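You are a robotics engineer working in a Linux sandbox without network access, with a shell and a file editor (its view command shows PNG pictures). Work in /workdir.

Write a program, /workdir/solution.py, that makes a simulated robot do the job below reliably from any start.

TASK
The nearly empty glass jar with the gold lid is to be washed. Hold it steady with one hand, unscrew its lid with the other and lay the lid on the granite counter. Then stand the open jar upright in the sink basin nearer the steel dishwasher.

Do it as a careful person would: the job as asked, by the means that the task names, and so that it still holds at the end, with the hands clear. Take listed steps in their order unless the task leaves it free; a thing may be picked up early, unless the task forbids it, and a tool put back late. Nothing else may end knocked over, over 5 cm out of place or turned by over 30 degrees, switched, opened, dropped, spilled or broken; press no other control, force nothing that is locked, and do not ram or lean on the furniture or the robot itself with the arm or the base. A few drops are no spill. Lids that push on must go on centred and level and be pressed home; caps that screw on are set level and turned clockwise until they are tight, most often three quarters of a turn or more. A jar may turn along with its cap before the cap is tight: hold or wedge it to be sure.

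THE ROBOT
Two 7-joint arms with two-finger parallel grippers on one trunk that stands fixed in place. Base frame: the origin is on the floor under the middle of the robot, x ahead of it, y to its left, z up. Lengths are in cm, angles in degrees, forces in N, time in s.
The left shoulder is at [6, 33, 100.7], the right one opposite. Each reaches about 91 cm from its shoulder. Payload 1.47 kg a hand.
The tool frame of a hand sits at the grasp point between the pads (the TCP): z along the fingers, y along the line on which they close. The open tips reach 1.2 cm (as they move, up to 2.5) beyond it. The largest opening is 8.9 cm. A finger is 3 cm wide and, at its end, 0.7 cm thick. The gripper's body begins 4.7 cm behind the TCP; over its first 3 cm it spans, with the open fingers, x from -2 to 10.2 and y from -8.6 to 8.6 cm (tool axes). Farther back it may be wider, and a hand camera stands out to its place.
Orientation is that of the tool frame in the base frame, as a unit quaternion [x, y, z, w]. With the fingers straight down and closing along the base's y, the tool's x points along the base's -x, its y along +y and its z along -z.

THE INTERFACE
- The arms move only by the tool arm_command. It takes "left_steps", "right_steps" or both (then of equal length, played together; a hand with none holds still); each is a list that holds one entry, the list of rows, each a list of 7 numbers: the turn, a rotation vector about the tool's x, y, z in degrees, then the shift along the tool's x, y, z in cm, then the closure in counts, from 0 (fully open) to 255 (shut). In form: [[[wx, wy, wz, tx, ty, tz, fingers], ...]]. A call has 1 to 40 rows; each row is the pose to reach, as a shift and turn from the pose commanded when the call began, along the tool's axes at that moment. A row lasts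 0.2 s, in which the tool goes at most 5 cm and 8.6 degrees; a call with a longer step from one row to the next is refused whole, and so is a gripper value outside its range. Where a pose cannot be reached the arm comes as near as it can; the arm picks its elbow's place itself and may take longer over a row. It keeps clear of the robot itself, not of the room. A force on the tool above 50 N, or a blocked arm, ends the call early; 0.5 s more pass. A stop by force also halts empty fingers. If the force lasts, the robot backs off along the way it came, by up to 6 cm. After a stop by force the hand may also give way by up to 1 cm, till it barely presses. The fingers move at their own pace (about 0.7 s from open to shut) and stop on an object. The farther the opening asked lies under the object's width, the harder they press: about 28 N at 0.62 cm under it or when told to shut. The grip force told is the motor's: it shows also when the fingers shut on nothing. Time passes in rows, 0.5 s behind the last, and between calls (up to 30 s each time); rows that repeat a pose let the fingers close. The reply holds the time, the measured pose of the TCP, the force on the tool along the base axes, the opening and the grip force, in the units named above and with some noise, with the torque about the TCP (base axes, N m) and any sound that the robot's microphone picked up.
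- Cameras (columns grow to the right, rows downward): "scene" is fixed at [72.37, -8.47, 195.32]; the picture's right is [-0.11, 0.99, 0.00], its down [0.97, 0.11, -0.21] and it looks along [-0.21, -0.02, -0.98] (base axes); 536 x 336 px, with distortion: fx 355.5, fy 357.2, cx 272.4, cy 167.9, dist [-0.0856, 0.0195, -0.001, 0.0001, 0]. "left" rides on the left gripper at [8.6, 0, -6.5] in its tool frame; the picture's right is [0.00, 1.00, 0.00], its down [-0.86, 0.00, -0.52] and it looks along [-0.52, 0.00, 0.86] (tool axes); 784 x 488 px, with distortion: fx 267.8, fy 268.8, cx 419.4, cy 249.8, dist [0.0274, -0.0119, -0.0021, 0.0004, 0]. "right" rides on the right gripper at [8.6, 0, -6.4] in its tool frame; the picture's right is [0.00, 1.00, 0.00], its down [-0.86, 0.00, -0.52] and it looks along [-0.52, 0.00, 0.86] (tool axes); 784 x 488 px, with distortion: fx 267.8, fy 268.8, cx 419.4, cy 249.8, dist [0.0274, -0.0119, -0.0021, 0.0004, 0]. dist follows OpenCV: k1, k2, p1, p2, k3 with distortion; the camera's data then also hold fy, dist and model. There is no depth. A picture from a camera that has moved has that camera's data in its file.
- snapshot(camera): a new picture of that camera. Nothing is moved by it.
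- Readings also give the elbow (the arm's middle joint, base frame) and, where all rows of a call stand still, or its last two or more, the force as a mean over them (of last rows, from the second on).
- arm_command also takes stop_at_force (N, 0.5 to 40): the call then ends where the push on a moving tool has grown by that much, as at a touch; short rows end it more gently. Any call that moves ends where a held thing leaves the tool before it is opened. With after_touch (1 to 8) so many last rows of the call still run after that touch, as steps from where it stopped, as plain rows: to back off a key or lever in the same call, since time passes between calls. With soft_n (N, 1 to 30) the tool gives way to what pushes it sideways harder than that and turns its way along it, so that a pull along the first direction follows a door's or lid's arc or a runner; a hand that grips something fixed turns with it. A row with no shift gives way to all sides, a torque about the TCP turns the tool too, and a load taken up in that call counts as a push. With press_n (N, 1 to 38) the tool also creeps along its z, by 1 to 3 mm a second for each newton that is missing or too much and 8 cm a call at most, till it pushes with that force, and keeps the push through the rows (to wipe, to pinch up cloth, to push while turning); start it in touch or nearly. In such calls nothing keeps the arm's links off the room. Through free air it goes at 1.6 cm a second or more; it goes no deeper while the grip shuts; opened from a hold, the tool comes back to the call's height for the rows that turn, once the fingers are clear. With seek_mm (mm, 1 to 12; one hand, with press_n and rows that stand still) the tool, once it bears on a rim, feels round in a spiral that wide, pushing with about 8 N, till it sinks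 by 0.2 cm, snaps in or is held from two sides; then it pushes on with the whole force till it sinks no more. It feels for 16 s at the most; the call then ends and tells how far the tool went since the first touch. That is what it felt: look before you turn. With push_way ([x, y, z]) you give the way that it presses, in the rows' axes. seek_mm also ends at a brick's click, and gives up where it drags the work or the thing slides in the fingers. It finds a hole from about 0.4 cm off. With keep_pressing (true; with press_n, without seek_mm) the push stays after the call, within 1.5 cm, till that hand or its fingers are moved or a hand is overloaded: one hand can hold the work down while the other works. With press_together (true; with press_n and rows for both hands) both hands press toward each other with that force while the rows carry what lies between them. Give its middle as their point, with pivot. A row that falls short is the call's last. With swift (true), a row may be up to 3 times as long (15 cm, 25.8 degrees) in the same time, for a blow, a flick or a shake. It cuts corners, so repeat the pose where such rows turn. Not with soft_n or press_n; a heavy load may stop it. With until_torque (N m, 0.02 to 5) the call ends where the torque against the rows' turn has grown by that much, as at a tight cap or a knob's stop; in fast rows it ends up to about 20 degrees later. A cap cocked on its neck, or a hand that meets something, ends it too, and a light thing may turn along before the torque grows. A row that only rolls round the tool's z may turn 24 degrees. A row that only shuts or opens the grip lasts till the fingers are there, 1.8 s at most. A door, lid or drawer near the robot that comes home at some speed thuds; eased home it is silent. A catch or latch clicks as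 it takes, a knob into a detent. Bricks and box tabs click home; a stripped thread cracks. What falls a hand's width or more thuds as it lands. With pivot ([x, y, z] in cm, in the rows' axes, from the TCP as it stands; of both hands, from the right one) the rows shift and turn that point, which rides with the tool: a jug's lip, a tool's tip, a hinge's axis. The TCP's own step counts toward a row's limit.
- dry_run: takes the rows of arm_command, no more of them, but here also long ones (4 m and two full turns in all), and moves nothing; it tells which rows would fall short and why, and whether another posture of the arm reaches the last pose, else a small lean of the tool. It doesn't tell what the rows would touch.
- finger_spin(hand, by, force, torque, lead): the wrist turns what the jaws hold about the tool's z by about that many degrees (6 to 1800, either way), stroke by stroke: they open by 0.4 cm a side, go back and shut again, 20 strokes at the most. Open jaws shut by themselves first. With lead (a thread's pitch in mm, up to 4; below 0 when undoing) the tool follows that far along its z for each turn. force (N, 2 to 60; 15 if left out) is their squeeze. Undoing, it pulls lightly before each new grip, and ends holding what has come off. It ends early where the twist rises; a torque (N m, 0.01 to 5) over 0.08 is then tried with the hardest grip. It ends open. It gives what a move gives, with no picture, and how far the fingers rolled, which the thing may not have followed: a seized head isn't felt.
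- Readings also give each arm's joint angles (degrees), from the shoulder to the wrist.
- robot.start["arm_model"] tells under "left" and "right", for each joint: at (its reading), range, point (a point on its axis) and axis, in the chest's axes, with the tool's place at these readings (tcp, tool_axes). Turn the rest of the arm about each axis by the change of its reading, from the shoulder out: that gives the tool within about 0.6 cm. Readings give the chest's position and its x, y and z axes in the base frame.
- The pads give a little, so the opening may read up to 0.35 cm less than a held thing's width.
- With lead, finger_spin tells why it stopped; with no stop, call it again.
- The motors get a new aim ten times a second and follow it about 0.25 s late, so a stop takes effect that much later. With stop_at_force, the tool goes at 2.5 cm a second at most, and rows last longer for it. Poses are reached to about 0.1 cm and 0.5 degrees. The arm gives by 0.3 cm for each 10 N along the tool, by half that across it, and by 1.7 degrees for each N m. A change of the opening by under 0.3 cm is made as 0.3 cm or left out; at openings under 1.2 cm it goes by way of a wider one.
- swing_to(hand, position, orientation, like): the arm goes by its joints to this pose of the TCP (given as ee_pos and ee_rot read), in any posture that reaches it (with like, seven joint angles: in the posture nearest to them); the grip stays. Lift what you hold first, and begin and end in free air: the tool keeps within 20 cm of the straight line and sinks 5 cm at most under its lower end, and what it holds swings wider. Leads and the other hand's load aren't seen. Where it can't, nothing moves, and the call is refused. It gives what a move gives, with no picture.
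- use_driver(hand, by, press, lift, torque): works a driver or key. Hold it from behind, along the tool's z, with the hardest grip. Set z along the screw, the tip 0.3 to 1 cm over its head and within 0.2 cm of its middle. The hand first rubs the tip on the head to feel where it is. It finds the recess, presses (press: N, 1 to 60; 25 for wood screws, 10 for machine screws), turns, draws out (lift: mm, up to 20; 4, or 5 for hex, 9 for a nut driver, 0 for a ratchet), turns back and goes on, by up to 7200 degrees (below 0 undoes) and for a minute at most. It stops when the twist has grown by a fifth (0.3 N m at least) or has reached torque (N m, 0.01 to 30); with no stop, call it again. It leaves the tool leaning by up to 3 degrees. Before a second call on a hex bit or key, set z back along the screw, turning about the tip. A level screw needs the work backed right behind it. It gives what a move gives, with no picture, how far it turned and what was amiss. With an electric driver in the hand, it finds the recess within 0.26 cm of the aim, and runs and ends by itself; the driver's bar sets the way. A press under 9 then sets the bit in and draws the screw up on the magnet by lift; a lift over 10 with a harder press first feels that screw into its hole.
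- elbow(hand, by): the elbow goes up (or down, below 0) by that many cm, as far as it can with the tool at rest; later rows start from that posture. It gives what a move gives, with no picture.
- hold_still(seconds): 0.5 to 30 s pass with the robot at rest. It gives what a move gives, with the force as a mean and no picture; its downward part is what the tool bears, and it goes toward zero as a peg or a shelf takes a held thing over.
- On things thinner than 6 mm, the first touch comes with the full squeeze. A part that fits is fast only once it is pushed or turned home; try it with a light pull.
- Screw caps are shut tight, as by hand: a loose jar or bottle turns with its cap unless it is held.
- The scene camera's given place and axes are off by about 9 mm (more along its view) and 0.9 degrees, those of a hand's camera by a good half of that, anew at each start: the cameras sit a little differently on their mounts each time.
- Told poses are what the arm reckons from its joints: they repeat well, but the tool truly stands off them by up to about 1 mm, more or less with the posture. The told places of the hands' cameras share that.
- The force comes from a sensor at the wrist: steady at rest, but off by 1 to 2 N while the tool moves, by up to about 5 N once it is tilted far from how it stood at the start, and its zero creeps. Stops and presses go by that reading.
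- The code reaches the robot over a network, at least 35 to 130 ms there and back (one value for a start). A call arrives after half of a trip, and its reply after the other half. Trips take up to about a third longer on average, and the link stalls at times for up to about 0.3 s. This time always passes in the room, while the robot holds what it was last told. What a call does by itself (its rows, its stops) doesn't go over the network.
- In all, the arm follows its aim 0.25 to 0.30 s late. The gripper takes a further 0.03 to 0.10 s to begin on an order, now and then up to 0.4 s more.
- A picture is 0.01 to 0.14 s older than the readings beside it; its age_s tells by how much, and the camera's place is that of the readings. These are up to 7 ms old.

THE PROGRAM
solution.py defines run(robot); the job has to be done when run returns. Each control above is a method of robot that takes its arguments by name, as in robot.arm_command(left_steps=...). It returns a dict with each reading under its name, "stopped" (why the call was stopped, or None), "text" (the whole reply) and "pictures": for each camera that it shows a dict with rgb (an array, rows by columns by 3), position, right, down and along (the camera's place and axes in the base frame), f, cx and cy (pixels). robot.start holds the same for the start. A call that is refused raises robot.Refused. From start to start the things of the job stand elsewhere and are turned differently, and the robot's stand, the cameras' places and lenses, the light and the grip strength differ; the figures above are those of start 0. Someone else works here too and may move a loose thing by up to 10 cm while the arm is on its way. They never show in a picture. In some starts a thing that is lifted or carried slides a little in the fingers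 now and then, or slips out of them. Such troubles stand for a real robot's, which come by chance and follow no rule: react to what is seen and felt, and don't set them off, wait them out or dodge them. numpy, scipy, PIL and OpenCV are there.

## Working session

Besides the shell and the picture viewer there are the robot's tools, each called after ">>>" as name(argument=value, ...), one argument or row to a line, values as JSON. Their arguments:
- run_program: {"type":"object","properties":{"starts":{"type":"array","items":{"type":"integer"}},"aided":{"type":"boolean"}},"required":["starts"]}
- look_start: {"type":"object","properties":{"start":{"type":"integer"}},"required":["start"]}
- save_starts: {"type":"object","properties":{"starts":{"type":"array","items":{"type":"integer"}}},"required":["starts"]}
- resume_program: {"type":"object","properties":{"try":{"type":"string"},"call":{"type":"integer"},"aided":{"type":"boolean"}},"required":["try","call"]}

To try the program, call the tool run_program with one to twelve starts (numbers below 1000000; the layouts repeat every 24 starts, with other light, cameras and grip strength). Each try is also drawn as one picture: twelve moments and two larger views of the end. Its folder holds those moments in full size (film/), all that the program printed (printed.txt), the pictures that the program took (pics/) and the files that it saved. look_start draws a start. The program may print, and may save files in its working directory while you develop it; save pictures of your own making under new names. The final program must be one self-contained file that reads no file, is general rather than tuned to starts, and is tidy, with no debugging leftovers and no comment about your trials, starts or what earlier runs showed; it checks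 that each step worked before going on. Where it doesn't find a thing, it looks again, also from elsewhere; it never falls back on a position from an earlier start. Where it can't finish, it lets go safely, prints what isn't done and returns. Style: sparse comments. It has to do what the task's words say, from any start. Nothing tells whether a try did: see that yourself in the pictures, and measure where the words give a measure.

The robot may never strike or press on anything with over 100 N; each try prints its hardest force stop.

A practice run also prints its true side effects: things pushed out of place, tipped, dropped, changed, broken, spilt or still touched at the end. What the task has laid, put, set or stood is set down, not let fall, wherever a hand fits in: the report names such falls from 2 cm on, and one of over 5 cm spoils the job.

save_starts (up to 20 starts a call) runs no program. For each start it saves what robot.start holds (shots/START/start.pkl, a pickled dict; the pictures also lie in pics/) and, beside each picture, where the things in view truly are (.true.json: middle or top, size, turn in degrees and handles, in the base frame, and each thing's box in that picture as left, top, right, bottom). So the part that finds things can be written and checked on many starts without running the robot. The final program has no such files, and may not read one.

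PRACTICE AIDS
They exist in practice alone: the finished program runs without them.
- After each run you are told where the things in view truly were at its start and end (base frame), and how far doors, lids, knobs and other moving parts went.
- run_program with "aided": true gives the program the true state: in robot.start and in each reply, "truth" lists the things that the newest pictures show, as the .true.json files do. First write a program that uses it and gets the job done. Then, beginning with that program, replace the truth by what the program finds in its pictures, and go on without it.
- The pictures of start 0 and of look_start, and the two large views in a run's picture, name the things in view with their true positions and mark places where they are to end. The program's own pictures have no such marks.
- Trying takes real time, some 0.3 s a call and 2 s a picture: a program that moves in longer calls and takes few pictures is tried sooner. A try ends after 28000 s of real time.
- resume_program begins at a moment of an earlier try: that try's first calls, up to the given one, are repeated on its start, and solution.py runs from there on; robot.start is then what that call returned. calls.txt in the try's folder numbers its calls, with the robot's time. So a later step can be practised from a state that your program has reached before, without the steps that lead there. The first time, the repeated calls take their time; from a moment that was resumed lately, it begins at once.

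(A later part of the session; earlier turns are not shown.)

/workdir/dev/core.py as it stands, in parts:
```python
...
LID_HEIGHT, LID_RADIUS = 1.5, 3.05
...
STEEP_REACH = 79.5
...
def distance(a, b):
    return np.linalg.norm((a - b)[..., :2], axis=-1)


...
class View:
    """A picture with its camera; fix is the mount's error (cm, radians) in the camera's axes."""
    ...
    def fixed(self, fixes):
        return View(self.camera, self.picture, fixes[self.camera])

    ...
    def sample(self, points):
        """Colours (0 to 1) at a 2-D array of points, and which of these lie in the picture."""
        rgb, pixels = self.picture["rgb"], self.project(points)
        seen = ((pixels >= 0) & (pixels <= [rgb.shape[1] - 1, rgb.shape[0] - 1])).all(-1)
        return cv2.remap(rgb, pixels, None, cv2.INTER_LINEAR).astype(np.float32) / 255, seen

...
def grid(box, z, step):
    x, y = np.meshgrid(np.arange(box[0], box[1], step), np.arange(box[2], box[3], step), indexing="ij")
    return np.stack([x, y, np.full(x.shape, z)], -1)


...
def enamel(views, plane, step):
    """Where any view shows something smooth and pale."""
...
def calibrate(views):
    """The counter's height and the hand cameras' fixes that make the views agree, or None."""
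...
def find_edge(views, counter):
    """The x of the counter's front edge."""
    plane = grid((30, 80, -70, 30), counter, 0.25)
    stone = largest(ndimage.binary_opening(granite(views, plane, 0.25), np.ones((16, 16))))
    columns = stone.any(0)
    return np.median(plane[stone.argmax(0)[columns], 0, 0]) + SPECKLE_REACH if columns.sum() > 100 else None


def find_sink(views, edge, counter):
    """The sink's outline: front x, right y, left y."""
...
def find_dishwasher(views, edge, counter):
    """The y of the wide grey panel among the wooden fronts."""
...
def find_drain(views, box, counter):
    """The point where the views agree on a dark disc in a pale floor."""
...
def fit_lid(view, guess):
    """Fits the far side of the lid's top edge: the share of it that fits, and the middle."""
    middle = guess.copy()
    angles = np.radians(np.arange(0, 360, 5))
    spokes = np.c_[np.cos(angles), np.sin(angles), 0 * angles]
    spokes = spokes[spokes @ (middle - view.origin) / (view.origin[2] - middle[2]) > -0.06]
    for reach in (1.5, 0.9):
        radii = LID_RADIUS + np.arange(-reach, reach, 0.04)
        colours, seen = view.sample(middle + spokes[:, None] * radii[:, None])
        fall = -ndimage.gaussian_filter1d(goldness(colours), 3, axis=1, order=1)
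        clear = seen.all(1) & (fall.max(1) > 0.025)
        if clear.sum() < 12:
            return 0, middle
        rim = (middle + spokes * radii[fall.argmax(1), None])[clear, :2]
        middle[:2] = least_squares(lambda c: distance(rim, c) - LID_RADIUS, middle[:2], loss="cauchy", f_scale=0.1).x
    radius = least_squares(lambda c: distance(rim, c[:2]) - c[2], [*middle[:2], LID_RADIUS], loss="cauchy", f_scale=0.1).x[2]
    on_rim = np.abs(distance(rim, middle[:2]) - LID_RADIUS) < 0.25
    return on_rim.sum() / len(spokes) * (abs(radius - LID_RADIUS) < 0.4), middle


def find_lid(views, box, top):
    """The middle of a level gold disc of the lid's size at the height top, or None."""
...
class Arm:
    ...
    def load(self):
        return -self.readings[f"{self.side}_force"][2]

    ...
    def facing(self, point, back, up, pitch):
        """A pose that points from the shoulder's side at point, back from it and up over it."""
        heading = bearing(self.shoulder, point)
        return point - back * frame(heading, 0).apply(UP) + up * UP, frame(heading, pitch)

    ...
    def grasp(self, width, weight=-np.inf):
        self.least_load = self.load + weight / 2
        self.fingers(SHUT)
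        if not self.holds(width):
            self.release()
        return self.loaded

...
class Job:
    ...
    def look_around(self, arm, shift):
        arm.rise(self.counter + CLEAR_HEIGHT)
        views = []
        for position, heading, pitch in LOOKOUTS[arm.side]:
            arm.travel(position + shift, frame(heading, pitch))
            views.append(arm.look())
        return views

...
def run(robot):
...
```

```bash
cd /workdir && sed -n '/^# -.* moving/,$p' dev/core.py; awk 'length>120' dev/core.py | wc -l; python3 -m pyflakes dev/core.py 2>&1 | head
```

```text
# ---------------------------------------------------------------- moving

class Arm:
    def __init__(self, robot, side, readings):
        self.robot, self.side, self.readings = robot, side, readings
        self.sign = 1 if side == "right" else -1
        self.shoulder = SHOULDER * [1, -self.sign, 1]
        self.closure = OPEN
        self.least_load = -np.inf
        self.fix = np.zeros(6)
        self.aim = self.measured()

    def measured(self):
        return np.array(self.readings[f"{self.side}_ee_pos"]), Rotation.from_quat(self.readings[f"{self.side}_ee_rot"])

    @property
    def position(self):
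        return self.measured()[0]

    @property
    def opening(self):
        return self.readings[f"{self.side}_opening"]

    @property
    def load(self):
        return -self.readings[f"{self.side}_force"][2]

    @property
    def loaded(self):
        return self.closure == SHUT and self.opening > 1

    def holds(self, width):
        return self.loaded and abs(self.opening - width) < 0.35

    def look(self):
        return View(self.side, self.robot.snapshot(camera=self.side)["pictures"][self.side], self.fix)

    def facing(self, point, back, up, pitch):
        """A pose that points from the shoulder's side at point, back from it and up over it."""
        heading = bearing(self.shoulder, point)
        return point - back * frame(heading, 0).apply(UP) + up * UP, frame(heading, pitch)

    def settle(self, goal, reply):
        """Takes in a reply, keeps track of the commanded pose and tells whether the goal was reached."""
        self.readings.update(reply)
        position, turn = self.measured()
        near = np.linalg.norm(position - goal[0]) < 1 and (turn.inv() * goal[1]).magnitude() < np.radians(3)
        arrived = near and not reply["stopped"]
        self.aim = goal if arrived else (position, turn)
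        return arrived

    def play(self, steps, goal, **guards):
        rows = [[*map(float, step), self.closure] for step in steps]
        reply = self.robot.arm_command(**{f"{self.side}_steps": [rows]}, **guards)
        return self.settle(goal, reply)

    def move(self, position, turn=None, step=3.5, **guards):
        """Goes in a straight line and tells whether it got there."""
        origin, start = self.aim
        turn = start if turn is None else turn
        twist, shift = (start.inv() * turn).as_rotvec(degrees=True), start.inv().apply(position - origin)
        count = min(int(max(np.linalg.norm(twist) / 8.1, np.linalg.norm(shift) / step)) + 1, 39)
        shares = np.minimum(np.arange(1, count + (1 if guards else 2)) / count, 1)
        return self.play(np.outer(shares, np.r_[twist, shift]), (position, turn), **guards)

    def go(self, position, turn=None, step=3.5):
        if not self.move(position, turn, step):
            raise Trouble(f"the {self.side} hand could not get to {np.round(position)}")

    def rise(self, z):
        """Goes up to the height z, drawing in where the reach ends."""
        for back in (0, 5, 5, 5):
            if self.aim[0][2] > z - 0.5 or self.move(at_height(self.facing(self.aim[0], back, 0, 0)[0], z)):
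                return
        raise Trouble(f"the {self.side} hand could not rise")

    def travel(self, position, turn):
        """Swings, high over the counter, into an elbow-up posture from which straight moves run freely."""
        if self.aim[0][2] < position[2] - 3:
            back = max(distance(self.aim[0], self.shoulder) - 52, 0)
            self.go(at_height(self.facing(self.aim[0], back, 0, 0)[0], position[2]))
        heading = bearing(self.shoulder, position)
        pitch = np.degrees(np.arcsin(np.clip(-turn.apply(UP)[2], -1, 1)))
        roll = (frame(heading, pitch).inv() * turn).as_rotvec(degrees=True)[2]
        like = np.array([self.sign * heading, 25, 0, 100, 0, pitch - 15, self.sign * roll])
        try:
            self.settle((position, turn), self.robot.swing_to(hand=self.side, position=position.tolist(),
                                                              orientation=turn.as_quat().tolist(), like=like.tolist()))
        except self.robot.Refused:
            self.go(position, turn)
        if np.linalg.norm(self.position - position) > 2:
            raise Trouble(f"the {self.side} hand could not swing to {np.round(position)}")

    def line_up(self, point, pitch):
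        self.travel(*self.facing(point, distance(point, self.shoulder) - 52, SWING_HEIGHT, pitch))

    def fingers(self, closure):
        self.closure = closure
        self.play([np.zeros(6)], self.aim)

    def grasp(self, width, weight=-np.inf):
        self.least_load = self.load + weight / 2
        self.fingers(SHUT)
        if not self.holds(width):
            self.release()
        return self.loaded

    def release(self, closure=OPEN):
        for _ in range(3):
            self.fingers(closure)
            if self.opening > 7.35:
                return
        raise Trouble(f"the {self.side} fingers do not open")

    def carry(self, position, turn=None):
        """Moves gently in short legs and halts as soon as the load bumps, slips or is no longer borne."""
        (origin, start), width = self.aim, self.opening
        twist = np.zeros(3) if turn is None else (start.inv() * turn).as_rotvec()
        legs = int(np.linalg.norm(position - origin) / 5) + 1
        for share in np.arange(1, legs + 1) / legs:
            arrived = self.move(origin + (position - origin) * share, start * Rotation.from_rotvec(twist * share),
                                step=0.5, stop_at_force=6)
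            if not (arrived and self.holds(width) and self.load > self.least_load):
                return False
        return True

    def set_down(self, lowest):
        """Lowers the load until two gentle stops agree, then opens; tells whether it was set down."""
        last = np.inf
        while self.loaded and last - self.position[2] > 0.3:
            last = self.position[2]
            if self.move(at_height(self.aim[0], lowest), step=0.25, stop_at_force=4):
                break
        borne = self.loaded and self.position[2] > lowest + 0.2
        self.release()
        return borne


# ---------------------------------------------------------------- the job

class Job:
    def __init__(self, robot):
        readings = dict(robot.start)
        self.left, self.right = Arm(robot, "left", readings), Arm(robot, "right", readings)
        self.front_views = [View(side, robot.start["pictures"][side]) for side in LOOKOUTS]
        self.views = []
        self.counter = USUAL_COUNTER_HEIGHT
        self.edge = self.sink = self.worktop = self.basin = self.work = self.goal = self.jar = None
        self.capped, self.lid_laid = True, False

    def look_around(self, arm, shift):
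        arm.rise(self.counter + CLEAR_HEIGHT)
        views = []
        for position, heading, pitch in LOOKOUTS[arm.side]:
            arm.travel(position + shift, frame(heading, pitch))
            views.append(arm.look())
        return views

    @property
    def parked(self):
        return np.linalg.norm(self.left.aim[0] - LOOKOUTS["left"][-1][0]) < 0.5

    def park(self):
        """Takes the left hand out of the right one's way, unless it holds the jar."""
        if not (self.parked or self.left.loaded):
            position, heading, pitch = LOOKOUTS["left"][-1]
            self.left.rise(self.counter + CLEAR_HEIGHT)
            self.left.travel(np.array(position, float), frame(heading, pitch))

    def watch(self):
        """Puts the right camera where it sees the work spot and the counter beside it."""
        position, turn = self.work + [-2, -16, 21], frame(25, 60)
        if np.linalg.norm(self.right.aim[0] - position) > 0.5:
            self.right.rise(self.counter + CLEAR_HEIGHT)
            self.right.travel(at_height(position, self.counter + SWING_HEIGHT), turn)
            self.right.go(position, turn)

    def survey(self):
        for shift in LOOKOUT_SHIFTS:
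            if self.views:
                self.left.travel(FRONTS_LOOKOUT + shift * [0, 1, 1], frame(180, 90))
                self.front_views = [self.left.look()]
            self.views = self.look_around(self.right, shift) + self.look_around(self.left, shift)
            if self.map_kitchen():
                self.jar = self.jar_in(self.views, self.worktop)
                return
        raise Trouble("the counter, the sink and the dishwasher were not all found")

    def map_kitchen(self):
        found = calibrate([view.fixed(NO_FIXES) for view in self.front_views + self.views])
        if found is None:
            return False
        self.counter, fixes = found
        self.left.fix, self.right.fix = fixes["left"], fixes["right"]
        self.views = [view.fixed(fixes) for view in self.views]
        self.edge = find_edge(self.views, self.counter)
        if self.edge is None:
            return False
        self.sink = find_sink(self.views, self.edge, self.counter)
        dishwasher = find_dishwasher(self.front_views, self.edge, self.counter)
        if self.sink is None or dishwasher is None:
            return False
        front, right, left = self.sink
        divider = (right + left) / 2
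        self.basin = (front + 5, front + 48) + ((right, divider) if dishwasher < divider else (divider, left))
        drain = find_drain(self.views, self.basin, self.counter)
        if drain is None:
            return False
        # The drain would swallow the jar's foot, and things hang over the divider.
        self.goal = drain + [-6, 8 * np.sign(drain[1] - divider), 0]
        self.worktop = (self.edge - 3, self.edge + 52, right - 75, right + 4)
        self.work = np.array([self.edge + 7.5, right - 9, self.counter])
        return True

    def jar_in(self, views, box):
        """The foot of the upright jar, known by its lid or, once open, by its neck."""
        if not self.capped:
            return find_open_jar(views, [(box, self.counter), (self.basin, self.goal[2])])
        lid = find_lid(views, box, self.counter + JAR_HEIGHT)
        return None if lid is None else at_height(lid, self.counter)

    def search(self):
        self.park()
        views = []
        for shift in LOOKOUT_SHIFTS:
            views += self.look_around(self.right, shift)
            self.jar = self.jar_in(views[-2:], self.worktop)
            if self.jar is not None:
                return
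        fallen = find_fallen_jar(views, self.worktop, self.counter, self.capped)
        if fallen is None:
            raise Trouble("the jar is not to be seen")
        self.stand_up(*fallen)

    def stand_up(self, grip, heading):
        """Picks the fallen jar up from above and turns it upright over the work spot."""
        arm = self.right
        above = arm.facing(at_height(grip, self.counter), distance(grip, arm.shoulder) - 50, SWING_HEIGHT, 0)[0]
        arm.travel(above, frame(heading, 93))
        arm.go(grip + UP * 7)
        arm.move(grip + UP * 0.3, step=0.5, stop_at_force=6)
        if arm.grasp(JAR_WIDTH) and arm.carry(arm.aim[0] + UP * 3):
            if arm.move(*arm.facing(self.work, 0, 9, 93), step=2) and arm.holds(JAR_WIDTH):
                arm.move(*arm.facing(self.work, 0, 9, 3))
        arm.set_down(self.counter + 2)
        arm.go(arm.facing(arm.aim[0], 2, 8, 0)[0], step=2)
        self.jar = self.work

    def jar_stays(self):
        """Looks at the jar again and tells whether it still stands where it was."""
        before, self.jar = self.jar, self.jar_in([self.right.look()], around(self.jar, 15))
        return self.jar is not None and distance(self.jar, before) < 1

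    def hold_jar(self):
        for _ in range(20):
            if self.jar is None:
                self.search()
            if distance(self.jar, self.work) > 1.5:
                self.fetch()
            elif self.steady():
                return
        raise Trouble("the jar could not be got hold of")

    def fetch(self):
        """Brings the jar to the work spot with the right hand."""
        arm = self.right
        self.park()
        arm.rise(self.counter + CLEAR_HEIGHT)
        arm.line_up(self.jar, 28)
        for back, up in ((10, CLEAR_HEIGHT), (7, 11.5)):
            arm.go(*arm.facing(self.jar, back, up, 28))
            if not self.jar_stays():
                arm.rise(self.counter + CLEAR_HEIGHT)
                return
        arm.go(*arm.facing(self.jar, 0.5, GRIP_HEIGHT, 28), step=1.5)
        if arm.grasp(JAR_WIDTH, JAR_WEIGHT):
            if arm.carry(arm.aim[0] + UP * 1.5):
                arm.carry(*arm.facing(self.work, 0.5, GRIP_HEIGHT + 1.5, 28))
            arm.set_down(self.counter + GRIP_HEIGHT - 1)
            self.jar = at_height(arm.facing(arm.position, -0.5, 0, 0)[0], self.counter)
        arm.go(arm.facing(arm.aim[0], 7, 1, 0)[0], step=2)
        arm.rise(self.counter + CLEAR_HEIGHT)

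    def steady(self):
        """Takes the jar from the side with the left hand while the right camera watches."""
        arm, way_back = self.left, []
        self.watch()
        arm.line_up(self.jar, 25)
        for back, up, pitch, step in ((11, CLEAR_HEIGHT, 25, 3.5), (8, HOLD_HEIGHT, 3, 3), (0.5, HOLD_HEIGHT, 3, 1.5)):
            if not self.jar_stays():
                break
            way_back.append(arm.aim)
            arm.go(*arm.facing(self.jar, back, up, pitch), step=step)
        else:
            if arm.grasp(JAR_WIDTH):
                return True
        for pose in reversed(way_back):
            arm.go(*pose, step=2.5)
        self.park()
        return False

    def take_lid_off(self):
        laid = False
        for _ in range(8):
            if self.capped and not self.left.loaded:
                self.hold_jar()
            self.watch()
            view = self.right.look()
            lid = find_lid([view], around(self.work, 9), self.counter + JAR_HEIGHT)
            self.capped = lid is not None
            if not self.capped:
                lid = self.loose_lid(view)
                if laid or distance(lid, self.work) < 11 or lid[1] > self.work[1] - 5:
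                    self.lid_laid = True
                    return
                laid = self.pick_up(lid) and self.lay_lid(view)
            elif self.left.loaded:
                self.jar = at_height(lid, self.counter)
                self.capped = not self.unscrew()
                laid = not self.capped and self.lay_lid(view)
        raise Trouble("the lid did not come off and stay on the counter")

    def unscrew(self):
        """Turns the lid anticlockwise stroke by stroke until it lifts off."""
        arm = self.right
        heading = bearing(self.left.shoulder, self.jar)
        start, end = frame(heading - 40, 90), frame(heading + 40, 90)
        seat = self.jar + UP * (JAR_HEIGHT + 0.55)
        arm.go(seat + UP * 10, start)
        arm.go(seat + UP * 3.5)
        if not arm.move(seat, step=0.5, stop_at_force=8):
            return False
        for stroke in range(1, 9):
            if not self.left.holds(JAR_WIDTH):
                raise Trouble("the left hand has lost the jar")
            if not arm.grasp(2 * LID_RADIUS):
                return False
            if stroke <= 4:
                seat = seat + UP * 0.07
            arm.go(seat, end)
            if stroke >= 4:
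                if arm.move(seat + UP * 3, step=0.25, stop_at_force=5) and arm.holds(2 * LID_RADIUS):
                    return True
                if not arm.holds(2 * LID_RADIUS):
                    arm.release()
                    return False
                arm.move(seat, step=0.25, stop_at_force=8)
            arm.release(AJAR)
            arm.go(seat, start)
        arm.release()
        return False

    def loose_lid(self, view):
        """Finds the lid lying on the counter."""
        top = self.counter + LID_HEIGHT
        lid = find_lid([view], self.worktop, top)
        for shift in LOOKOUT_SHIFTS:
            if lid is None:
                lid = find_lid(self.look_around(self.right, shift), self.worktop, top)
        if lid is None:
            raise Trouble("the lid is neither on the jar nor to be seen on the counter")
        return lid

    def pick_up(self, lid):
        arm = self.right
        arm.go(lid + UP * CLEAR_HEIGHT, frame(np.clip(bearing(self.jar, lid), -85, -5), 90))
        arm.go(lid + UP * 4)
        arm.move(lid + UP * 0.8, step=0.25, stop_at_force=5)
        return arm.grasp(2 * LID_RADIUS) and arm.carry(arm.aim[0] + UP * 2)

    def lay_lid(self, view):
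        """Lays the held lid on bare granite, clear of the jar and of the edge."""
        arm = self.right
        plane = grid((self.edge, self.edge + 26, self.jar[1] - 32, self.jar[1]), self.counter, 0.25)
        room = ndimage.distance_transform_edt(np.pad(granite(self.views + [view], plane, 0.25), 1))[1:-1, 1:-1] * 0.25
        fit = np.minimum(room, 6) * 5 - distance(plane, self.jar + [6, -14, 0])
        spot = plane[peak(np.where(plane[..., 1] < self.jar[1] - 13.5, fit, -np.inf))]
        if arm.carry(at_height(spot, arm.aim[0][2])):
            arm.carry(spot + UP * (LID_HEIGHT + 2.5))
        return arm.set_down(self.counter + 0.5)

    def stand_in_sink(self):
        arm = self.left
        if arm.loaded:
            arm.release()
            arm.go(*arm.facing(self.jar, 1.5, 9, 10), step=1)
            arm.go(*arm.facing(self.jar, 1, 11, 62), step=1)
        for _ in range(20):
            near = self.jar is not None and self.look_down()
            if not near:
                self.search()
            if self.jar[2] < self.counter - 1:
                return
            if distance(self.jar, arm.shoulder) > STEEP_REACH:
                self.fetch()
            elif near and self.take_from_above():
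                self.carry_to_sink()
        raise Trouble("the jar could not be carried to the sink")

    def look_down(self):
        """Looks for the open jar from over its last place with the left hand; tells whether it was seen."""
        arm, place = self.left, at_height(self.jar, self.counter)
        if self.parked:
            self.watch()
            arm.line_up(place, 62)
        beyond = max(distance(place, arm.shoulder) - STEEP_REACH + 1, 0)
        for back, up, pitch in ((2, 14, 62), (8, 20, 50), (14, 24, 40)):
            arm.go(*arm.facing(place, back + beyond, up, pitch), step=2.5)
            self.jar = self.jar_in([arm.look()], around(place, 14))
            if self.jar is not None:
                return True
        return False

    def take_from_above(self):
        arm = self.left
        arm.go(*arm.facing(self.jar, 0.8, 13.5, 62))
        arm.move(*arm.facing(self.jar, 0.3, GRIP_HEIGHT, 62), step=0.5, stop_at_force=6)
        return arm.position[2] < self.counter + GRIP_HEIGHT + 1 and arm.grasp(JAR_WIDTH, JAR_WEIGHT)

    def carry_to_sink(self):
        """Carries the jar over the rim and sets it down; if it slips short of the basin, sets it back."""
        arm, above = self.left, at_height(self.goal, self.counter)
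        lifted, over = (arm.aim[0] + UP * 2.5, arm.aim[1]), arm.facing(above, 0.3, GRIP_HEIGHT + 2.5, 62)
        if arm.carry(*lifted) and arm.carry(*over):
            arm.carry(*arm.facing(self.goal, 0.3, GRIP_HEIGHT + 4, 62))
        elif arm.loaded and arm.position[1] > self.sink[1] - JAR_WIDTH:
            past_rim = arm.position[1] > self.sink[1] + RIM_WIDTH + JAR_WIDTH / 2
            arm.move(*(over if past_rim else lifted), step=0.5, stop_at_force=10)
        arm.set_down(self.goal[2] + GRIP_HEIGHT - 3)
        self.jar = arm.position

    def let_go(self):
        """Sets down whatever is held and takes both hands clear."""
        for arm, withdraw in ((self.right, self.watch), (self.left, self.park)):
            try:
                arm.set_down(self.counter - 12)
                if self.work is not None:
                    withdraw()
            except (Trouble, arm.robot.Refused) as trouble:
                print(f"The {arm.side} hand is not clear: {trouble}.")


def run(robot):
    job = Job(robot)
    for _ in range(3):
        try:
            if job.work is None:
                job.survey()
            if not job.lid_laid:
                job.take_lid_off()
            job.stand_in_sink()
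        except (Trouble, robot.Refused) as trouble:
            print(f"Letting go: {trouble}.")
            job.let_go()
        else:
            print("Done: the lid lies on the counter and the open jar stands in the basin.")
            return
    if not job.lid_laid:
        print("Not done: unscrewing the lid and laying it on the counter.")
    print("Not done: standing the open jar in the basin nearer the dishwasher.")
2
python3.13: No module named pyflakes
```

```bash
cd /workdir && python3 - <<'E'
s=open('dev/core.py').read()
def rep(a,b):
    global s
    assert s.count(a)==1,(s.count(a),a)
    s=s.replace(a,b)
rep("""    def grasp(self, width, weight=-np.inf):
        self.least_load = self.load + weight / 2
""","""    def grasp(self, width, weight=None):
        \"\"\"Shuts on a thing of that width, or opens again; given its weight, carrying checks that it is borne.\"\"\"
        self.least_load = -np.inf if weight is None else self.load + weight / 2
""")
rep("""    radius = least_squares(lambda c: distance(rim, c[:2]) - c[2], [*middle[:2], LID_RADIUS], loss="cauchy", f_scale=0.1).x[2]
    on_rim = np.abs(distance(rim, middle[:2]) - LID_RADIUS) < 0.25
    return on_rim.sum() / len(spokes) * (abs(radius - LID_RADIUS) < 0.4), middle
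""","""    free = least_squares(lambda c: distance(rim, c[:2]) - c[2], [*middle[:2], LID_RADIUS], loss="cauchy", f_scale=0.1).x
    if abs(free[2] - LID_RADIUS) > 0.4:
        return 0, middle
    return (np.abs(distance(rim, middle[:2]) - LID_RADIUS) < 0.25).sum() / len(spokes), middle
""")
rep("""        self.work = np.array([self.edge + 7.5, right - 9, self.counter])
""","""        corner = np.array([self.edge + 7.5, right - 9, self.counter])
        too_far = np.clip(distance(corner, self.left.shoulder) - STEEP_REACH + 2, 0, 4)
        self.work = self.left.facing(corner, too_far, 0, 0)[0]
""")
rep("""    def look_around(self, arm, shift):""","""    def look_around(self, arm, shift):""")
open('dev/core.py','w').write(s)
E
awk 'length>120' dev/core.py; cp dev/core.py solution.py; python3 -c "import solution"
```

```text
    return np.abs(ndimage.gaussian_filter(shade, 0.15 / step) - ndimage.median_filter(shade, int(1.8 / step) | 1)) > 0.08
```

>>> run_program(
  starts=[1000,1001,1002,1003,1004,1005,1006,1007,1008,1009,1010,1011],
)

```text
start 1000: the program ran to its end; ended at 193 s after 108 calls; force stops 0; side effects: none; picture: runs/023_start1000/film.png
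truly, at the start (base frame, cm): apple butter jar middle [71.7, -30.6, 97.1], turned 113.0 degrees; disposer sink top [81.7, 7.5, 74.5], turned 0.0 degrees; lid middle [71.7, -30.6, 102.4], turned 112.0 degrees
truly, at the end (base frame, cm): apple butter jar middle [75.6, -0.4, 80.1], turned 138.0 degrees; disposer sink top [81.7, 7.5, 74.5], turned 0.0 degrees; lid middle [63.8, -38.9, 92.2], turned 71.0 degrees; yellow rag middle [72.4, 27.4, 91.5], its own corners [[64.3, 24.6, 88.4], [79.8, 24.4, 88.1], [80.4, 30.3, 89.6], [64.8, 30.6, 89.4]], 47% lying open; loofah scrubber middle [84.0, 27.6, 93.8]; faucet spout middle [102.4, 26.5, 100.8], turned to 33.0 degrees (shut -45.0, open 45.0); faucet lever middle [103.3, 27.5, 106.3], turned to -0.0 degrees (shut 0.0, open 28.0); disposer plate middle [81.7, 7.5, 61.5], turned to 0.0 degrees (shut 0.0, open 360.0)
truly, parts that move: disposer plate turns from 0 (shut) to 360 (open) degrees: 0 at the start, 0 to 0 on the way, 0 at the end; faucet spout turns from -45 (shut) to 45 (open) degrees: 33 at the start, 33 to 33 on the way, 33 at the end; faucet lever turns from 0 (shut) to 28 (open) degrees: -0 at the start, -0 to -0 on the way, -0 at the end
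Done: the lid lies on the counter and the open jar stands in the basin.

start 1001: the program ran to its end; ended at 225 s after 133 calls; force stops 0; side effects: none; picture: runs/023_start1001/film.png
truly, at the start (base frame, cm): apple butter jar middle [85.4, -24.4, 97.1], turned -41.0 degrees; disposer sink top [81.7, 7.5, 74.5], turned 0.0 degrees
truly, at the end (base frame, cm): apple butter jar middle [75.7, -0.5, 80.1], turned -14.0 degrees; disposer sink top [81.7, 7.5, 74.5], turned 0.0 degrees; lid middle [64.6, -37.9, 92.2], turned -75.0 degrees; yellow rag middle [72.4, 27.4, 91.5], its own corners [[64.3, 24.6, 88.4], [79.8, 24.4, 88.1], [80.4, 30.3, 89.6], [64.8, 30.6, 89.4]], 47% lying open; loofah scrubber middle [84.0, 27.6, 93.8]; squeezed lemon half middle [104.7, -11.8, 94.3], turned -50.0 degrees; hand soap pump middle [108.7, -3.9, 110.7], slid to -0.0 (shut 0.0, open 1.3); hand soap bottle middle [109.0, -4.5, 100.4], turned -62.0 degrees; faucet spout middle [102.4, 26.5, 100.8], turned to 33.0 degrees (shut -45.0, open 45.0); faucet lever middle [103.3, 27.5, 106.3], turned to -0.0 degrees (shut 0.0, open 28.0); paper towel roll middle [110.3, -24.2, 106.7], turned 0.0 degrees; dish foam bottle middle [118.2, 0.3, 102.7], turned -50.0 degrees
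truly, parts that move: hand soap pump slides from 0 (shut) to 13 (open) mm: -0 at the start, -0 to -0 on the way, -0 at the end; spray bottle trigger turns from 0 (shut) to 20 (open) degrees: -0 at the start, -0 to -0 on the way, -0 at the end; dish foam pump slides from 0 (shut) to 11 (open) mm: -0 at the start, -0 to -0 on the way, -0 at the end; disposer plate turns from 0 (shut) to 360 (open) degrees: 0 at the start, 0 to 0 on the way, 0 at the end; faucet spout turns from -45 (shut) to 45 (open) degrees: 33 at the start, 33 to 33 on the way, 33 at the end; faucet lever turns from 0 (shut) to 28 (open) degrees: -0 at the start, -0 to -0 on the way, -0 at the end
Done: the lid lies on the counter and the open jar stands in the basin.

start 1002: the program ran to its end; ended at 168 s after 94 calls; force stops 0; side effects: none; picture: runs/023_start1002/film.png
truly, at the start (base frame, cm): apple butter jar middle [68.8, -27.0, 97.1], turned 50.0 degrees; disposer sink top [81.7, 12.5, 74.5], turned 0.0 degrees; lid middle [68.8, -27.0, 102.4], turned 50.0 degrees
truly, at the end (base frame, cm): apple butter jar middle [75.9, 4.4, 80.1], turned 82.0 degrees; disposer sink top [81.7, 12.5, 74.5], turned 0.0 degrees; lid middle [64.4, -33.1, 92.2], turned 20.0 degrees; yellow rag middle [72.4, 32.4, 91.5], its own corners [[64.3, 29.6, 88.4], [79.8, 29.4, 88.1], [80.4, 35.3, 89.6], [64.8, 35.6, 89.4]], 47% lying open; loofah scrubber middle [84.0, 32.6, 93.8]; faucet spout middle [102.4, 31.5, 100.8], turned to 33.0 degrees (shut -45.0, open 45.0); faucet lever middle [103.3, 32.5, 106.3], turned to -0.0 degrees (shut 0.0, open 28.0)
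truly, parts that move: disposer plate turns from 0 (shut) to 360 (open) degrees: 0 at the start, 0 to 0 on the way, 0 at the end; faucet spout turns from -45 (shut) to 45 (open) degrees: 33 at the start, 33 to 33 on the way, 33 at the end; faucet lever turns from 0 (shut) to 28 (open) degrees: -0 at the start, -0 to -0 on the way, -0 at the end
Done: the lid lies on the counter and the open jar stands in the basin.

start 1003: the program ran to its end; ended at 180 s after 97 calls; force stops 0; side effects: none; picture: runs/023_start1003/film.png
truly, at the start (base frame, cm): apple butter jar middle [87.8, -25.2, 97.1], turned 20.0 degrees; disposer sink top [81.7, 17.5, 74.5], turned 0.0 degrees
truly, at the end (base frame, cm): apple butter jar middle [75.9, 9.5, 80.1], turned 56.0 degrees; disposer sink top [81.7, 17.5, 74.5], turned 0.0 degrees; lid middle [64.8, -28.8, 92.2], turned -6.0 degrees; yellow rag middle [72.4, 37.4, 91.5], its own corners [[64.3, 34.6, 88.4], [79.8, 34.4, 88.1], [80.4, 40.3, 89.6], [64.8, 40.6, 89.4]], 47% lying open; loofah scrubber middle [84.0, 37.6, 93.8]; squeezed lemon half middle [104.7, -1.8, 94.3], turned -50.0 degrees; hand soap pump middle [108.7, 6.1, 110.7], slid to -0.0 (shut 0.0, open 1.3); hand soap bottle middle [109.0, 5.5, 100.4], turned -62.0 degrees; faucet spout middle [102.4, 36.5, 100.8], turned to 33.0 degrees (shut -45.0, open 45.0); faucet lever middle [103.3, 37.5, 106.3], turned to -0.0 degrees (shut 0.0, open 28.0); paper towel roll middle [110.3, -14.2, 106.7], turned 0.0 degrees; dish foam bottle middle [118.2, 10.3, 102.7], turned -50.0 degrees
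truly, parts that move: hand soap pump slides from 0 (shut) to 13 (open) mm: -0 at the start, -0 to -0 on the way, -0 at the end; spray bottle trigger turns from 0 (shut) to 20 (open) degrees: -0 at the start, -0 to -0 on the way, -0 at the end; disposer plate turns from 0 (shut) to 360 (open) degrees: 0 at the start, 0 to 0 on the way, 0 at the end; faucet spout turns from -45 (shut) to 45 (open) degrees: 33 at the start, 33 to 33 on the way, 33 at the end; faucet lever turns from 0 (shut) to 28 (open) degrees: -0 at the start, -0 to -0 on the way, -0 at the end
Done: the lid lies on the counter and the open jar stands in the basin.

start 1004: the program ran to its end; ended at 174 s after 97 calls; force stops 0; side effects: none; picture: runs/023_start1004/film.png
truly, at the start (base frame, cm): apple butter jar middle [84.3, -25.9, 97.1], turned -38.0 degrees; disposer sink top [81.7, 17.5, 74.5], turned 0.0 degrees
truly, at the end (base frame, cm): apple butter jar middle [76.0, 9.9, 80.1], turned -2.0 degrees; disposer sink top [81.7, 17.5, 74.5], turned 0.0 degrees; lid middle [63.8, -28.7, 92.2], turned -65.0 degrees; yellow rag middle [72.4, 37.4, 91.5], its own corners [[64.3, 34.6, 88.4], [79.8, 34.4, 88.1], [80.4, 40.3, 89.6], [64.8, 40.6, 89.4]], 47% lying open; loofah scrubber middle [84.0, 37.6, 93.8]; squeezed lemon half middle [104.7, -1.8, 94.3], turned -50.0 degrees; hand soap pump middle [108.7, 6.1, 110.7], slid to -0.0 (shut 0.0, open 1.3); hand soap bottle middle [109.0, 5.5, 100.4], turned -62.0 degrees; faucet spout middle [102.4, 36.5, 100.8], turned to 33.0 degrees (shut -45.0, open 45.0); faucet lever middle [103.3, 37.5, 106.3], turned to -0.0 degrees (shut 0.0, open 28.0); paper towel roll middle [110.3, -14.2, 106.7], turned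 0.0 degrees
truly, parts that move: hand soap pump slides from 0 (shut) to 13 (open) mm: -0 at the start, -0 to -0 on the way, -0 at the end; disposer plate turns from 0 (shut) to 360 (open) degrees: 0 at the start, 0 to 0 on the way, 0 at the end; faucet spout turns from -45 (shut) to 45 (open) degrees: 33 at the start, 33 to 33 on the way, 33 at the end; faucet lever turns from 0 (shut) to 28 (open) degrees: -0 at the start, -0 to -0 on the way, -0 at the end
Done: the lid lies on the counter and the open jar stands in the basin.

start 1005: the program ran to its end; ended at 192 s after 110 calls; force stops 0; side effects: none; picture: runs/023_start1005/film.png
truly, at the start (base frame, cm): apple butter jar middle [90.4, -25.7, 97.1], turned 95.0 degrees; disposer sink top [81.7, 12.5, 74.5], turned 0.0 degrees
truly, at the end (base frame, cm): apple butter jar middle [75.8, 4.7, 80.1], turned 131.0 degrees; disposer sink top [81.7, 12.5, 74.5], turned 0.0 degrees; lid middle [64.0, -33.5, 92.2], turned 63.0 degrees; yellow rag middle [72.4, 32.4, 91.5], its own corners [[64.3, 29.6, 88.4], [79.8, 29.4, 88.1], [80.4, 35.3, 89.6], [64.8, 35.6, 89.4]], 47% lying open; loofah scrubber middle [84.0, 32.6, 93.8]; squeezed lemon half middle [104.7, -6.8, 94.3], turned -50.0 degrees; hand soap pump middle [108.7, 1.1, 110.7], slid to -0.0 (shut 0.0, open 1.3); hand soap bottle middle [109.0, 0.5, 100.4], turned -62.0 degrees; paper towel roll middle [110.3, -19.2, 106.7], turned 0.0 degrees; dish foam bottle middle [118.2, 5.3, 102.7], turned -50.0 degrees
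truly, parts that move: hand soap pump slides from 0 (shut) to 13 (open) mm: -0 at the start, -0 to -0 on the way, -0 at the end; spray bottle trigger turns from 0 (shut) to 20 (open) degrees: -0 at the start, -0 to -0 on the way, -0 at the end; dish foam pump slides from 0 (shut) to 11 (open) mm: -0 at the start, -0 to -0 on the way, -0 at the end; disposer plate turns from 0 (shut) to 360 (open) degrees: 0 at the start, 0 to 0 on the way, 0 at the end
Done: the lid lies on the counter and the open jar stands in the basin.

start 1006: the program ran to its end; ended at 170 s after 96 calls; force stops 0; side effects: none; picture: runs/023_start1006/film.png
truly, at the start (base frame, cm): apple butter jar middle [80.1, -28.5, 97.1], turned -49.0 degrees; disposer sink top [81.7, 7.5, 74.5], turned 0.0 degrees
truly, at the end (base frame, cm): apple butter jar middle [76.0, -0.7, 80.1], turned -16.0 degrees; disposer sink top [81.7, 7.5, 74.5], turned 0.0 degrees; lid middle [64.4, -38.2, 92.2], turned -85.0 degrees; yellow rag middle [72.4, 27.4, 91.5], its own corners [[64.3, 24.6, 88.4], [79.8, 24.4, 88.1], [80.4, 30.3, 89.6], [64.8, 30.6, 89.4]], 47% lying open; loofah scrubber middle [84.0, 27.6, 93.8]; squeezed lemon half middle [104.7, -11.8, 94.3], turned -50.0 degrees; faucet spout middle [102.4, 26.5, 100.8], turned to 33.0 degrees (shut -45.0, open 45.0); faucet lever middle [103.3, 27.5, 106.3], turned to -0.0 degrees (shut 0.0, open 28.0)
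truly, parts that move: hand soap pump slides from 0 (shut) to 13 (open) mm: -0 at the start, -0 to -0 on the way, -0 at the end; disposer plate turns from 0 (shut) to 360 (open) degrees: 0 at the start, 0 to 0 on the way, 0 at the end; faucet spout turns from -45 (shut) to 45 (open) degrees: 33 at the start, 33 to 33 on the way, 33 at the end; faucet lever turns from 0 (shut) to 28 (open) degrees: -0 at the start, -0 to -0 on the way, -0 at the end
Done: the lid lies on the counter and the open jar stands in the basin.

start 1007: the program ran to its end; ended at 165 s after 94 calls; force stops 0; side effects: none; picture: runs/023_start1007/film.png
truly, at the start (base frame, cm): apple butter jar middle [73.6, -25.2, 97.1], turned 0.0 degrees; disposer sink top [81.7, 17.5, 74.5], turned 0.0 degrees
truly, at the end (base frame, cm): apple butter jar middle [75.5, 9.4, 80.1], turned 33.0 degrees; disposer sink top [81.7, 17.5, 74.5], turned 0.0 degrees; lid middle [63.9, -28.9, 92.2], turned -30.0 degrees; yellow rag middle [72.4, 37.4, 91.5], its own corners [[64.3, 34.6, 88.4], [79.8, 34.4, 88.1], [80.4, 40.3, 89.6], [64.8, 40.6, 89.4]], 47% lying open; loofah scrubber middle [84.0, 37.6, 93.8]; squeezed lemon half middle [104.7, -1.8, 94.3], turned -50.0 degrees; hand soap pump middle [108.7, 6.1, 110.7], slid to -0.0 (shut 0.0, open 1.3); hand soap bottle middle [109.0, 5.5, 100.4], turned -62.0 degrees; paper towel roll middle [110.3, -14.2, 106.7], turned 0.0 degrees; dish foam bottle middle [118.2, 10.3, 102.7], turned -50.0 degrees
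truly, parts that move: hand soap pump slides from 0 (shut) to 13 (open) mm: -0 at the start, -0 to -0 on the way, -0 at the end; disposer plate turns from 0 (shut) to 360 (open) degrees: 0 at the start, 0 to 0 on the way, 0 at the end
Done: the lid lies on the counter and the open jar stands in the basin.

start 1008: the program ran to its end; ended at 163 s after 92 calls; force stops 0; side effects: none; picture: runs/023_start1008/film.png
truly, at the start (base frame, cm): apple butter jar middle [61.0, -26.4, 97.1], turned 103.0 degrees; disposer sink top [81.7, 7.5, 74.5], turned 0.0 degrees; lid middle [61.0, -26.4, 102.4], turned 103.0 degrees
truly, at the end (base frame, cm): apple butter jar middle [75.9, -0.6, 80.1], turned 135.0 degrees; disposer sink top [81.7, 7.5, 74.5], turned 0.0 degrees; lid middle [63.9, -38.7, 92.2], turned 70.0 degrees; yellow rag middle [72.4, 27.4, 91.5], its own corners [[64.3, 24.6, 88.4], [79.8, 24.4, 88.1], [80.4, 30.3, 89.6], [64.8, 30.6, 89.4]], 47% lying open; loofah scrubber middle [84.0, 27.6, 93.8]; squeezed lemon half middle [104.7, -11.8, 94.3], turned -50.0 degrees; hand soap pump middle [108.7, -3.9, 110.7], slid to -0.0 (shut 0.0, open 1.3); hand soap bottle middle [109.0, -4.5, 100.4], turned -62.0 degrees; faucet spout middle [102.4, 26.5, 100.8], turned to 33.0 degrees (shut -45.0, open 45.0); paper towel roll middle [110.3, -24.2, 106.7], turned 0.0 degrees; dish foam bottle middle [118.2, 0.3, 102.7], turned -50.0 degrees
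truly, parts that move: hand soap pump slides from 0 (shut) to 13 (open) mm: -0 at the start, -0 to -0 on the way, -0 at the end; disposer plate turns from 0 (shut) to 360 (open) degrees: 0 at the start, 0 to 0 on the way, 0 at the end; faucet spout turns from -45 (shut) to 45 (open) degrees: 33 at the start, 33 to 33 on the way, 33 at the end
Done: the lid lies on the counter and the open jar stands in the basin.

start 1009: the program ran to its end; ended at 162 s after 93 calls; force stops 0; side effects: none; picture: runs/023_start1009/film.png
truly, at the start (base frame, cm): apple butter jar middle [68.9, -22.5, 97.1], turned -96.0 degrees; disposer sink top [81.7, 12.5, 74.5], turned 0.0 degrees; lid middle [68.9, -22.5, 102.4], turned -97.0 degrees
truly, at the end (base frame, cm): apple butter jar middle [75.7, 4.4, 80.1], turned -68.0 degrees; disposer sink top [81.7, 12.5, 74.5], turned 0.0 degrees; lid middle [64.2, -33.7, 92.2], turned -131.0 degrees; yellow rag middle [72.4, 32.4, 91.5], its own corners [[64.3, 29.6, 88.4], [79.8, 29.4, 88.1], [80.4, 35.3, 89.6], [64.8, 35.6, 89.4]], 47% lying open; loofah scrubber middle [84.0, 32.6, 93.8]; squeezed lemon half middle [104.7, -6.8, 94.3], turned -50.0 degrees; hand soap bottle middle [109.0, 0.5, 100.4], turned -62.0 degrees; faucet spout middle [102.4, 31.5, 100.8], turned to 33.0 degrees (shut -45.0, open 45.0); paper towel roll middle [110.3, -19.2, 106.7], turned 0.0 degrees
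truly, parts that move: disposer plate turns from 0 (shut) to 360 (open) degrees: 0 at the start, 0 to 0 on the way, 0 at the end; faucet spout turns from -45 (shut) to 45 (open) degrees: 33 at the start, 33 to 33 on the way, 33 at the end
Done: the lid lies on the counter and the open jar stands in the basin.

start 1010: the program ran to its end; ended at 168 s after 95 calls; force stops 0; side effects: none; picture: runs/023_start1010/film.png
truly, at the start (base frame, cm): apple butter jar middle [72.5, -35.4, 97.1], turned -46.0 degrees; disposer sink top [81.7, 12.5, 74.5], turned 0.0 degrees
truly, at the end (base frame, cm): apple butter jar middle [75.4, 4.4, 80.1], turned -8.0 degrees; disposer sink top [81.7, 12.5, 74.5], turned 0.0 degrees; lid middle [63.9, -33.5, 92.2], turned -72.0 degrees; yellow rag middle [72.4, 32.4, 91.5], its own corners [[64.3, 29.6, 88.4], [79.8, 29.4, 88.1], [80.4, 35.3, 89.6], [64.8, 35.6, 89.4]], 47% lying open; loofah scrubber middle [84.0, 32.6, 93.8]; faucet spout middle [102.4, 31.5, 100.8], turned to 33.0 degrees (shut -45.0, open 45.0)
truly, parts that move: disposer plate turns from 0 (shut) to 360 (open) degrees: 0 at the start, 0 to 0 on the way, 0 at the end; faucet spout turns from -45 (shut) to 45 (open) degrees: 33 at the start, 33 to 33 on the way, 33 at the end
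Done: the lid lies on the counter and the open jar stands in the basin.

start 1011: the program ran to its end; ended at 177 s after 97 calls; force stops 0; side effects: none; picture: runs/023_start1011/film.png
truly, at the start (base frame, cm): apple butter jar middle [69.9, -35.9, 97.1], turned 38.0 degrees; disposer sink top [81.7, 12.5, 74.5], turned 0.0 degrees
truly, at the end (base frame, cm): apple butter jar middle [75.6, 4.4, 80.1], turned 82.0 degrees; disposer sink top [81.7, 12.5, 74.5], turned 0.0 degrees; lid middle [62.9, -34.1, 92.2], turned 18.0 degrees; yellow rag middle [72.4, 32.4, 91.5], its own corners [[64.3, 29.6, 88.4], [79.8, 29.4, 88.1], [80.4, 35.3, 89.6], [64.8, 35.6, 89.4]], 47% lying open; loofah scrubber middle [84.0, 32.6, 93.8]; squeezed lemon half middle [104.7, -6.8, 94.3], turned -50.0 degrees; faucet spout middle [102.4, 31.5, 100.8], turned to 33.0 degrees (shut -45.0, open 45.0); paper towel roll middle [110.3, -19.2, 106.7], turned 0.0 degrees
truly, parts that move: disposer plate turns from 0 (shut) to 360 (open) degrees: 0 at the start, 0 to 0 on the way, 0 at the end; faucet spout turns from -45 (shut) to 45 (open) degrees: 33 at the start, 33 to 33 on the way, 33 at the end
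Done: the lid lies on the counter and the open jar stands in the basin.
```

View /workdir/runs/023_start1001/film.png

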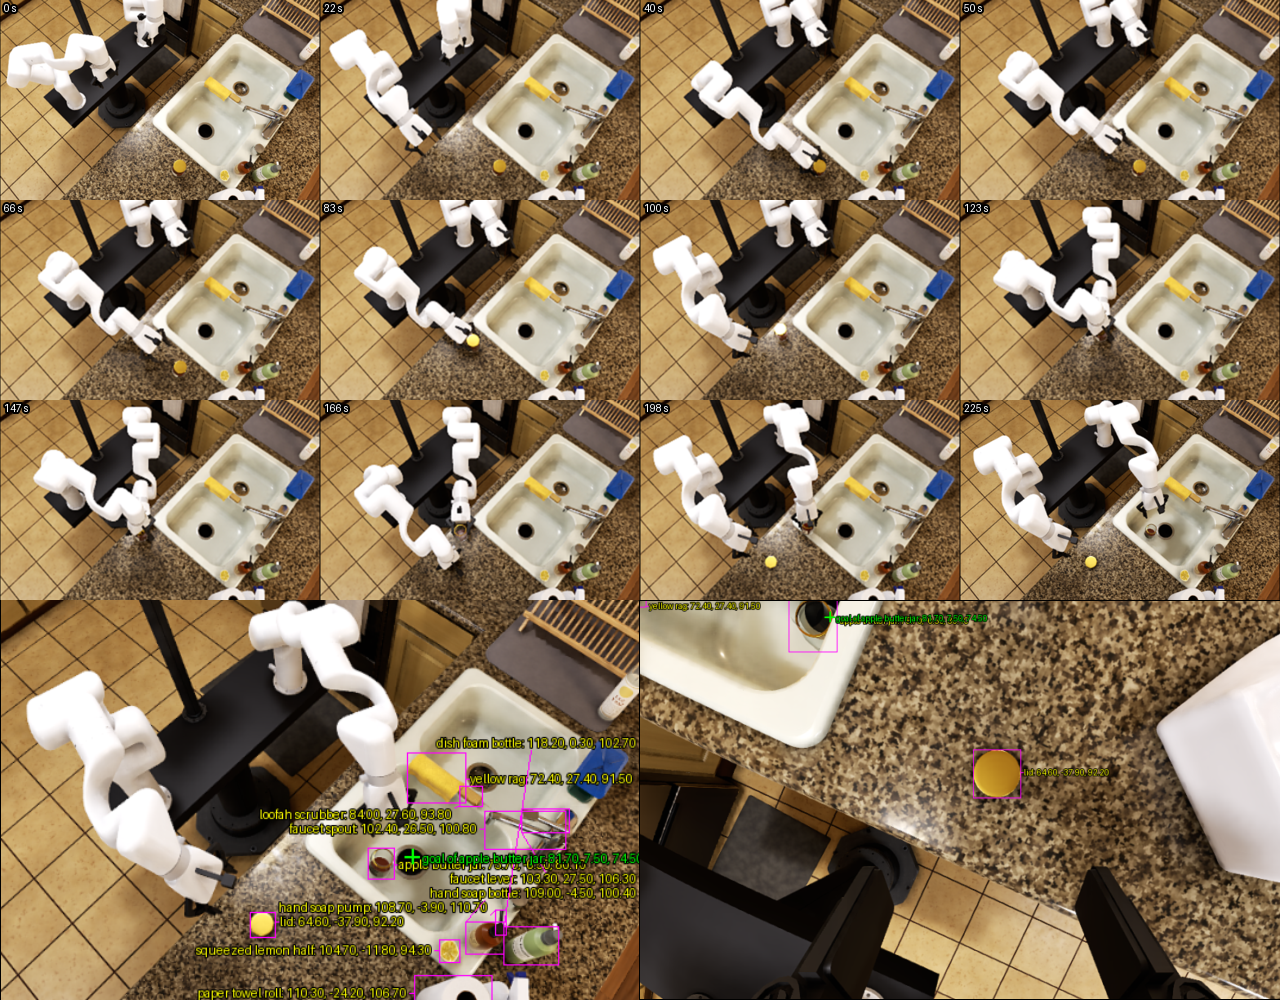

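```bash
cd /workdir && cp solution.py dev/core_v2.py && for s in 1000 1001 1005; do echo $s; awk '{printf "%s", substr($4,1,2) " "}' runs/023_start$s/calls.txt | sed 's/ar /./g; s/sn /S/g; s/sw /w/g'; echo; done; awk '{printf "%s", substr($4,1,2) " "}' runs/023_start1002/calls.txt | sed 's/ar /./g; s/sn /S/g; s/sw /w/g'
```

```text
1000
wSwSwSwSw.S.S.............w.wS.S.S..S..............................w.S....S............S...................S
1001
wSwSwSwSwSwSwSwSwSww.S.S........w.S.S........w.S.S...............w.wS.S.S..S..............................w.S....S..................S
1005
wSwSwSwSw.S.S........w.S.S................w.wS.S.S..S..............................w.S....S..................S
wSwS.wSwSw.S.S............w.wS.S.S..S..............................w.S....S..................S
```

```bash
cd /workdir && cat > dev/t11.py <<'E'
import sys,time,json,glob,os,cv2;sys.path.insert(0,'dev')
from core import *
from multiprocessing import Pool
np.set_printoptions(precision=1,suppress=True,linewidth=220)
def pic(f):
    p=json.load(open(f[:-4]+'.json'));p={k:(np.array(v) if isinstance(v,list) else v) for k,v in p.items()};p['rgb']=cv2.imread(f)[:,:,::-1].copy();return View(f[:-4].split('_')[-1],p)
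def views(run):
    fs=[f for f in sorted(glob.glob(run+'/pics/*.png')) if 'scene' not in f]
    return [pic(f) for f in fs[:2]],[pic(f) for f in fs[2:6]]
def one(run):
    F,V=views(run);c=calibrate(F+V)
    if c is None: return run,'no calib'
    z,fx=c;V=[v.fixed(fx) for v in V];e=find_edge(V,z);s=find_sink(V,e,z);dw=find_dishwasher(F,e,z)
    dr=None if s is None else find_drain(V,(s[0]+5,s[0]+48,s[1],(s[1]+s[2])/2),z)
    lid=None if s is None else find_lid(V,(e-3,e+52,s[1]-75,s[1]+4),z+11.6)
    return run[5:],'z %.2f'%z,'edge %.1f'%e,'sink',None if s is None else np.array(s),'dw',dw and round(dw),'drain',dr,'lid',lid
if __name__=='__main__':
    for r in Pool(2).map(one,sys.argv[1:]): print(*r)
E
python3 dev/t11.py runs/023_*
```

```text
023_start1000 z 91.16 edge 50.5 sink [ 57.  -15.5  76.5] dw -55 drain [82.   7.5 74.2] lid [ 71.6 -30.8 102.8]
023_start1001 z 91.46 edge 50.5 sink [ 62.5 -82.8  77.8] dw -55 drain None lid None
023_start1002 z 91.42 edge 50.5 sink [ 56.5 -10.   74. ] dw -52 drain [82.  12.5 74.4] lid [ 68.8 -26.9 103. ]
023_start1003 z 91.44 edge 51.2 sink [56.2 -5.5 77. ] dw -48 drain [81.7 17.5 74.4] lid [ 87.7 -25.2 103. ]
023_start1004 z 91.44 edge 50.5 sink [56.5 -5.5 78.5] dw -44 drain [82.  18.  73.9] lid [ 84.2 -25.8 103. ]
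023_start1005 z 91.66 edge 50.5 sink [ 56.5 -10.5  73.5] dw -53 drain [81.5 12.5 75.2] lid [ 90.1 -25.5 103.3]
023_start1006 z 91.57 edge 51.0 sink [ 56.5 -15.   76. ] dw -59 drain [82.   7.5 74.1] lid [ 80.1 -28.4 103.2]
023_start1007 z 91.43 edge 50.5 sink [56.5 -5.5 76. ] dw -47 drain [81.5 17.5 74.4] lid [ 73.3 -25.3 103. ]
023_start1008 z 91.41 edge 50.5 sink [ 56.5 -15.5  68.5] dw -59 drain [82.   7.5 73.9] lid [ 60.9 -26.5 103. ]
023_start1009 z 91.29 edge 50.7 sink [ 56.7 -10.5  73.5] dw -52 drain [81.7 12.5 74.3] lid [ 68.9 -22.5 102.9]
023_start1010 z 91.35 edge 50.0 sink [ 56.5 -10.5  74. ] dw -50 drain [81.5 12.5 74.9] lid [ 72.4 -35.4 103. ]
023_start1011 z 91.43 edge 50.0 sink [ 56.5 -10.5  72.5] dw -55 drain [81.5 12.5 74.4] lid [ 69.9 -35.9 103. ]
```

```bash
cd /workdir && cat > dev/t12.py <<'E'
import sys;sys.path.insert(0,'dev')
from t11 import *
rows=[]
for run in sys.argv[1:]:
    F,V=views(run);z,fx=calibrate(F+V);V=[v.fixed(fx) for v in V];e=find_edge(V,z)
    plane = grid((e, e + 50, -90, 110), z + 1, 0.5)
    ims=[]
    for v in V:
        c,s=v.sample(plane);m=enamel([v],plane,.5);c=(c*255).astype(np.uint8)*s[...,None];c[m]=c[m]*.5+[0,120,0];ims.append(c[::-1,::-1])
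    rows.append(np.vstack([np.hstack(ims[:2]),np.hstack(ims[2:])]))
cv2.imwrite('dev/m.png',cv2.resize(np.vstack(rows)[:,:,::-1],None,fx=1.8,fy=1.8))
E
python3 dev/t12.py runs/023_start1001 runs/023_start1008
```

```text
(no output)
```

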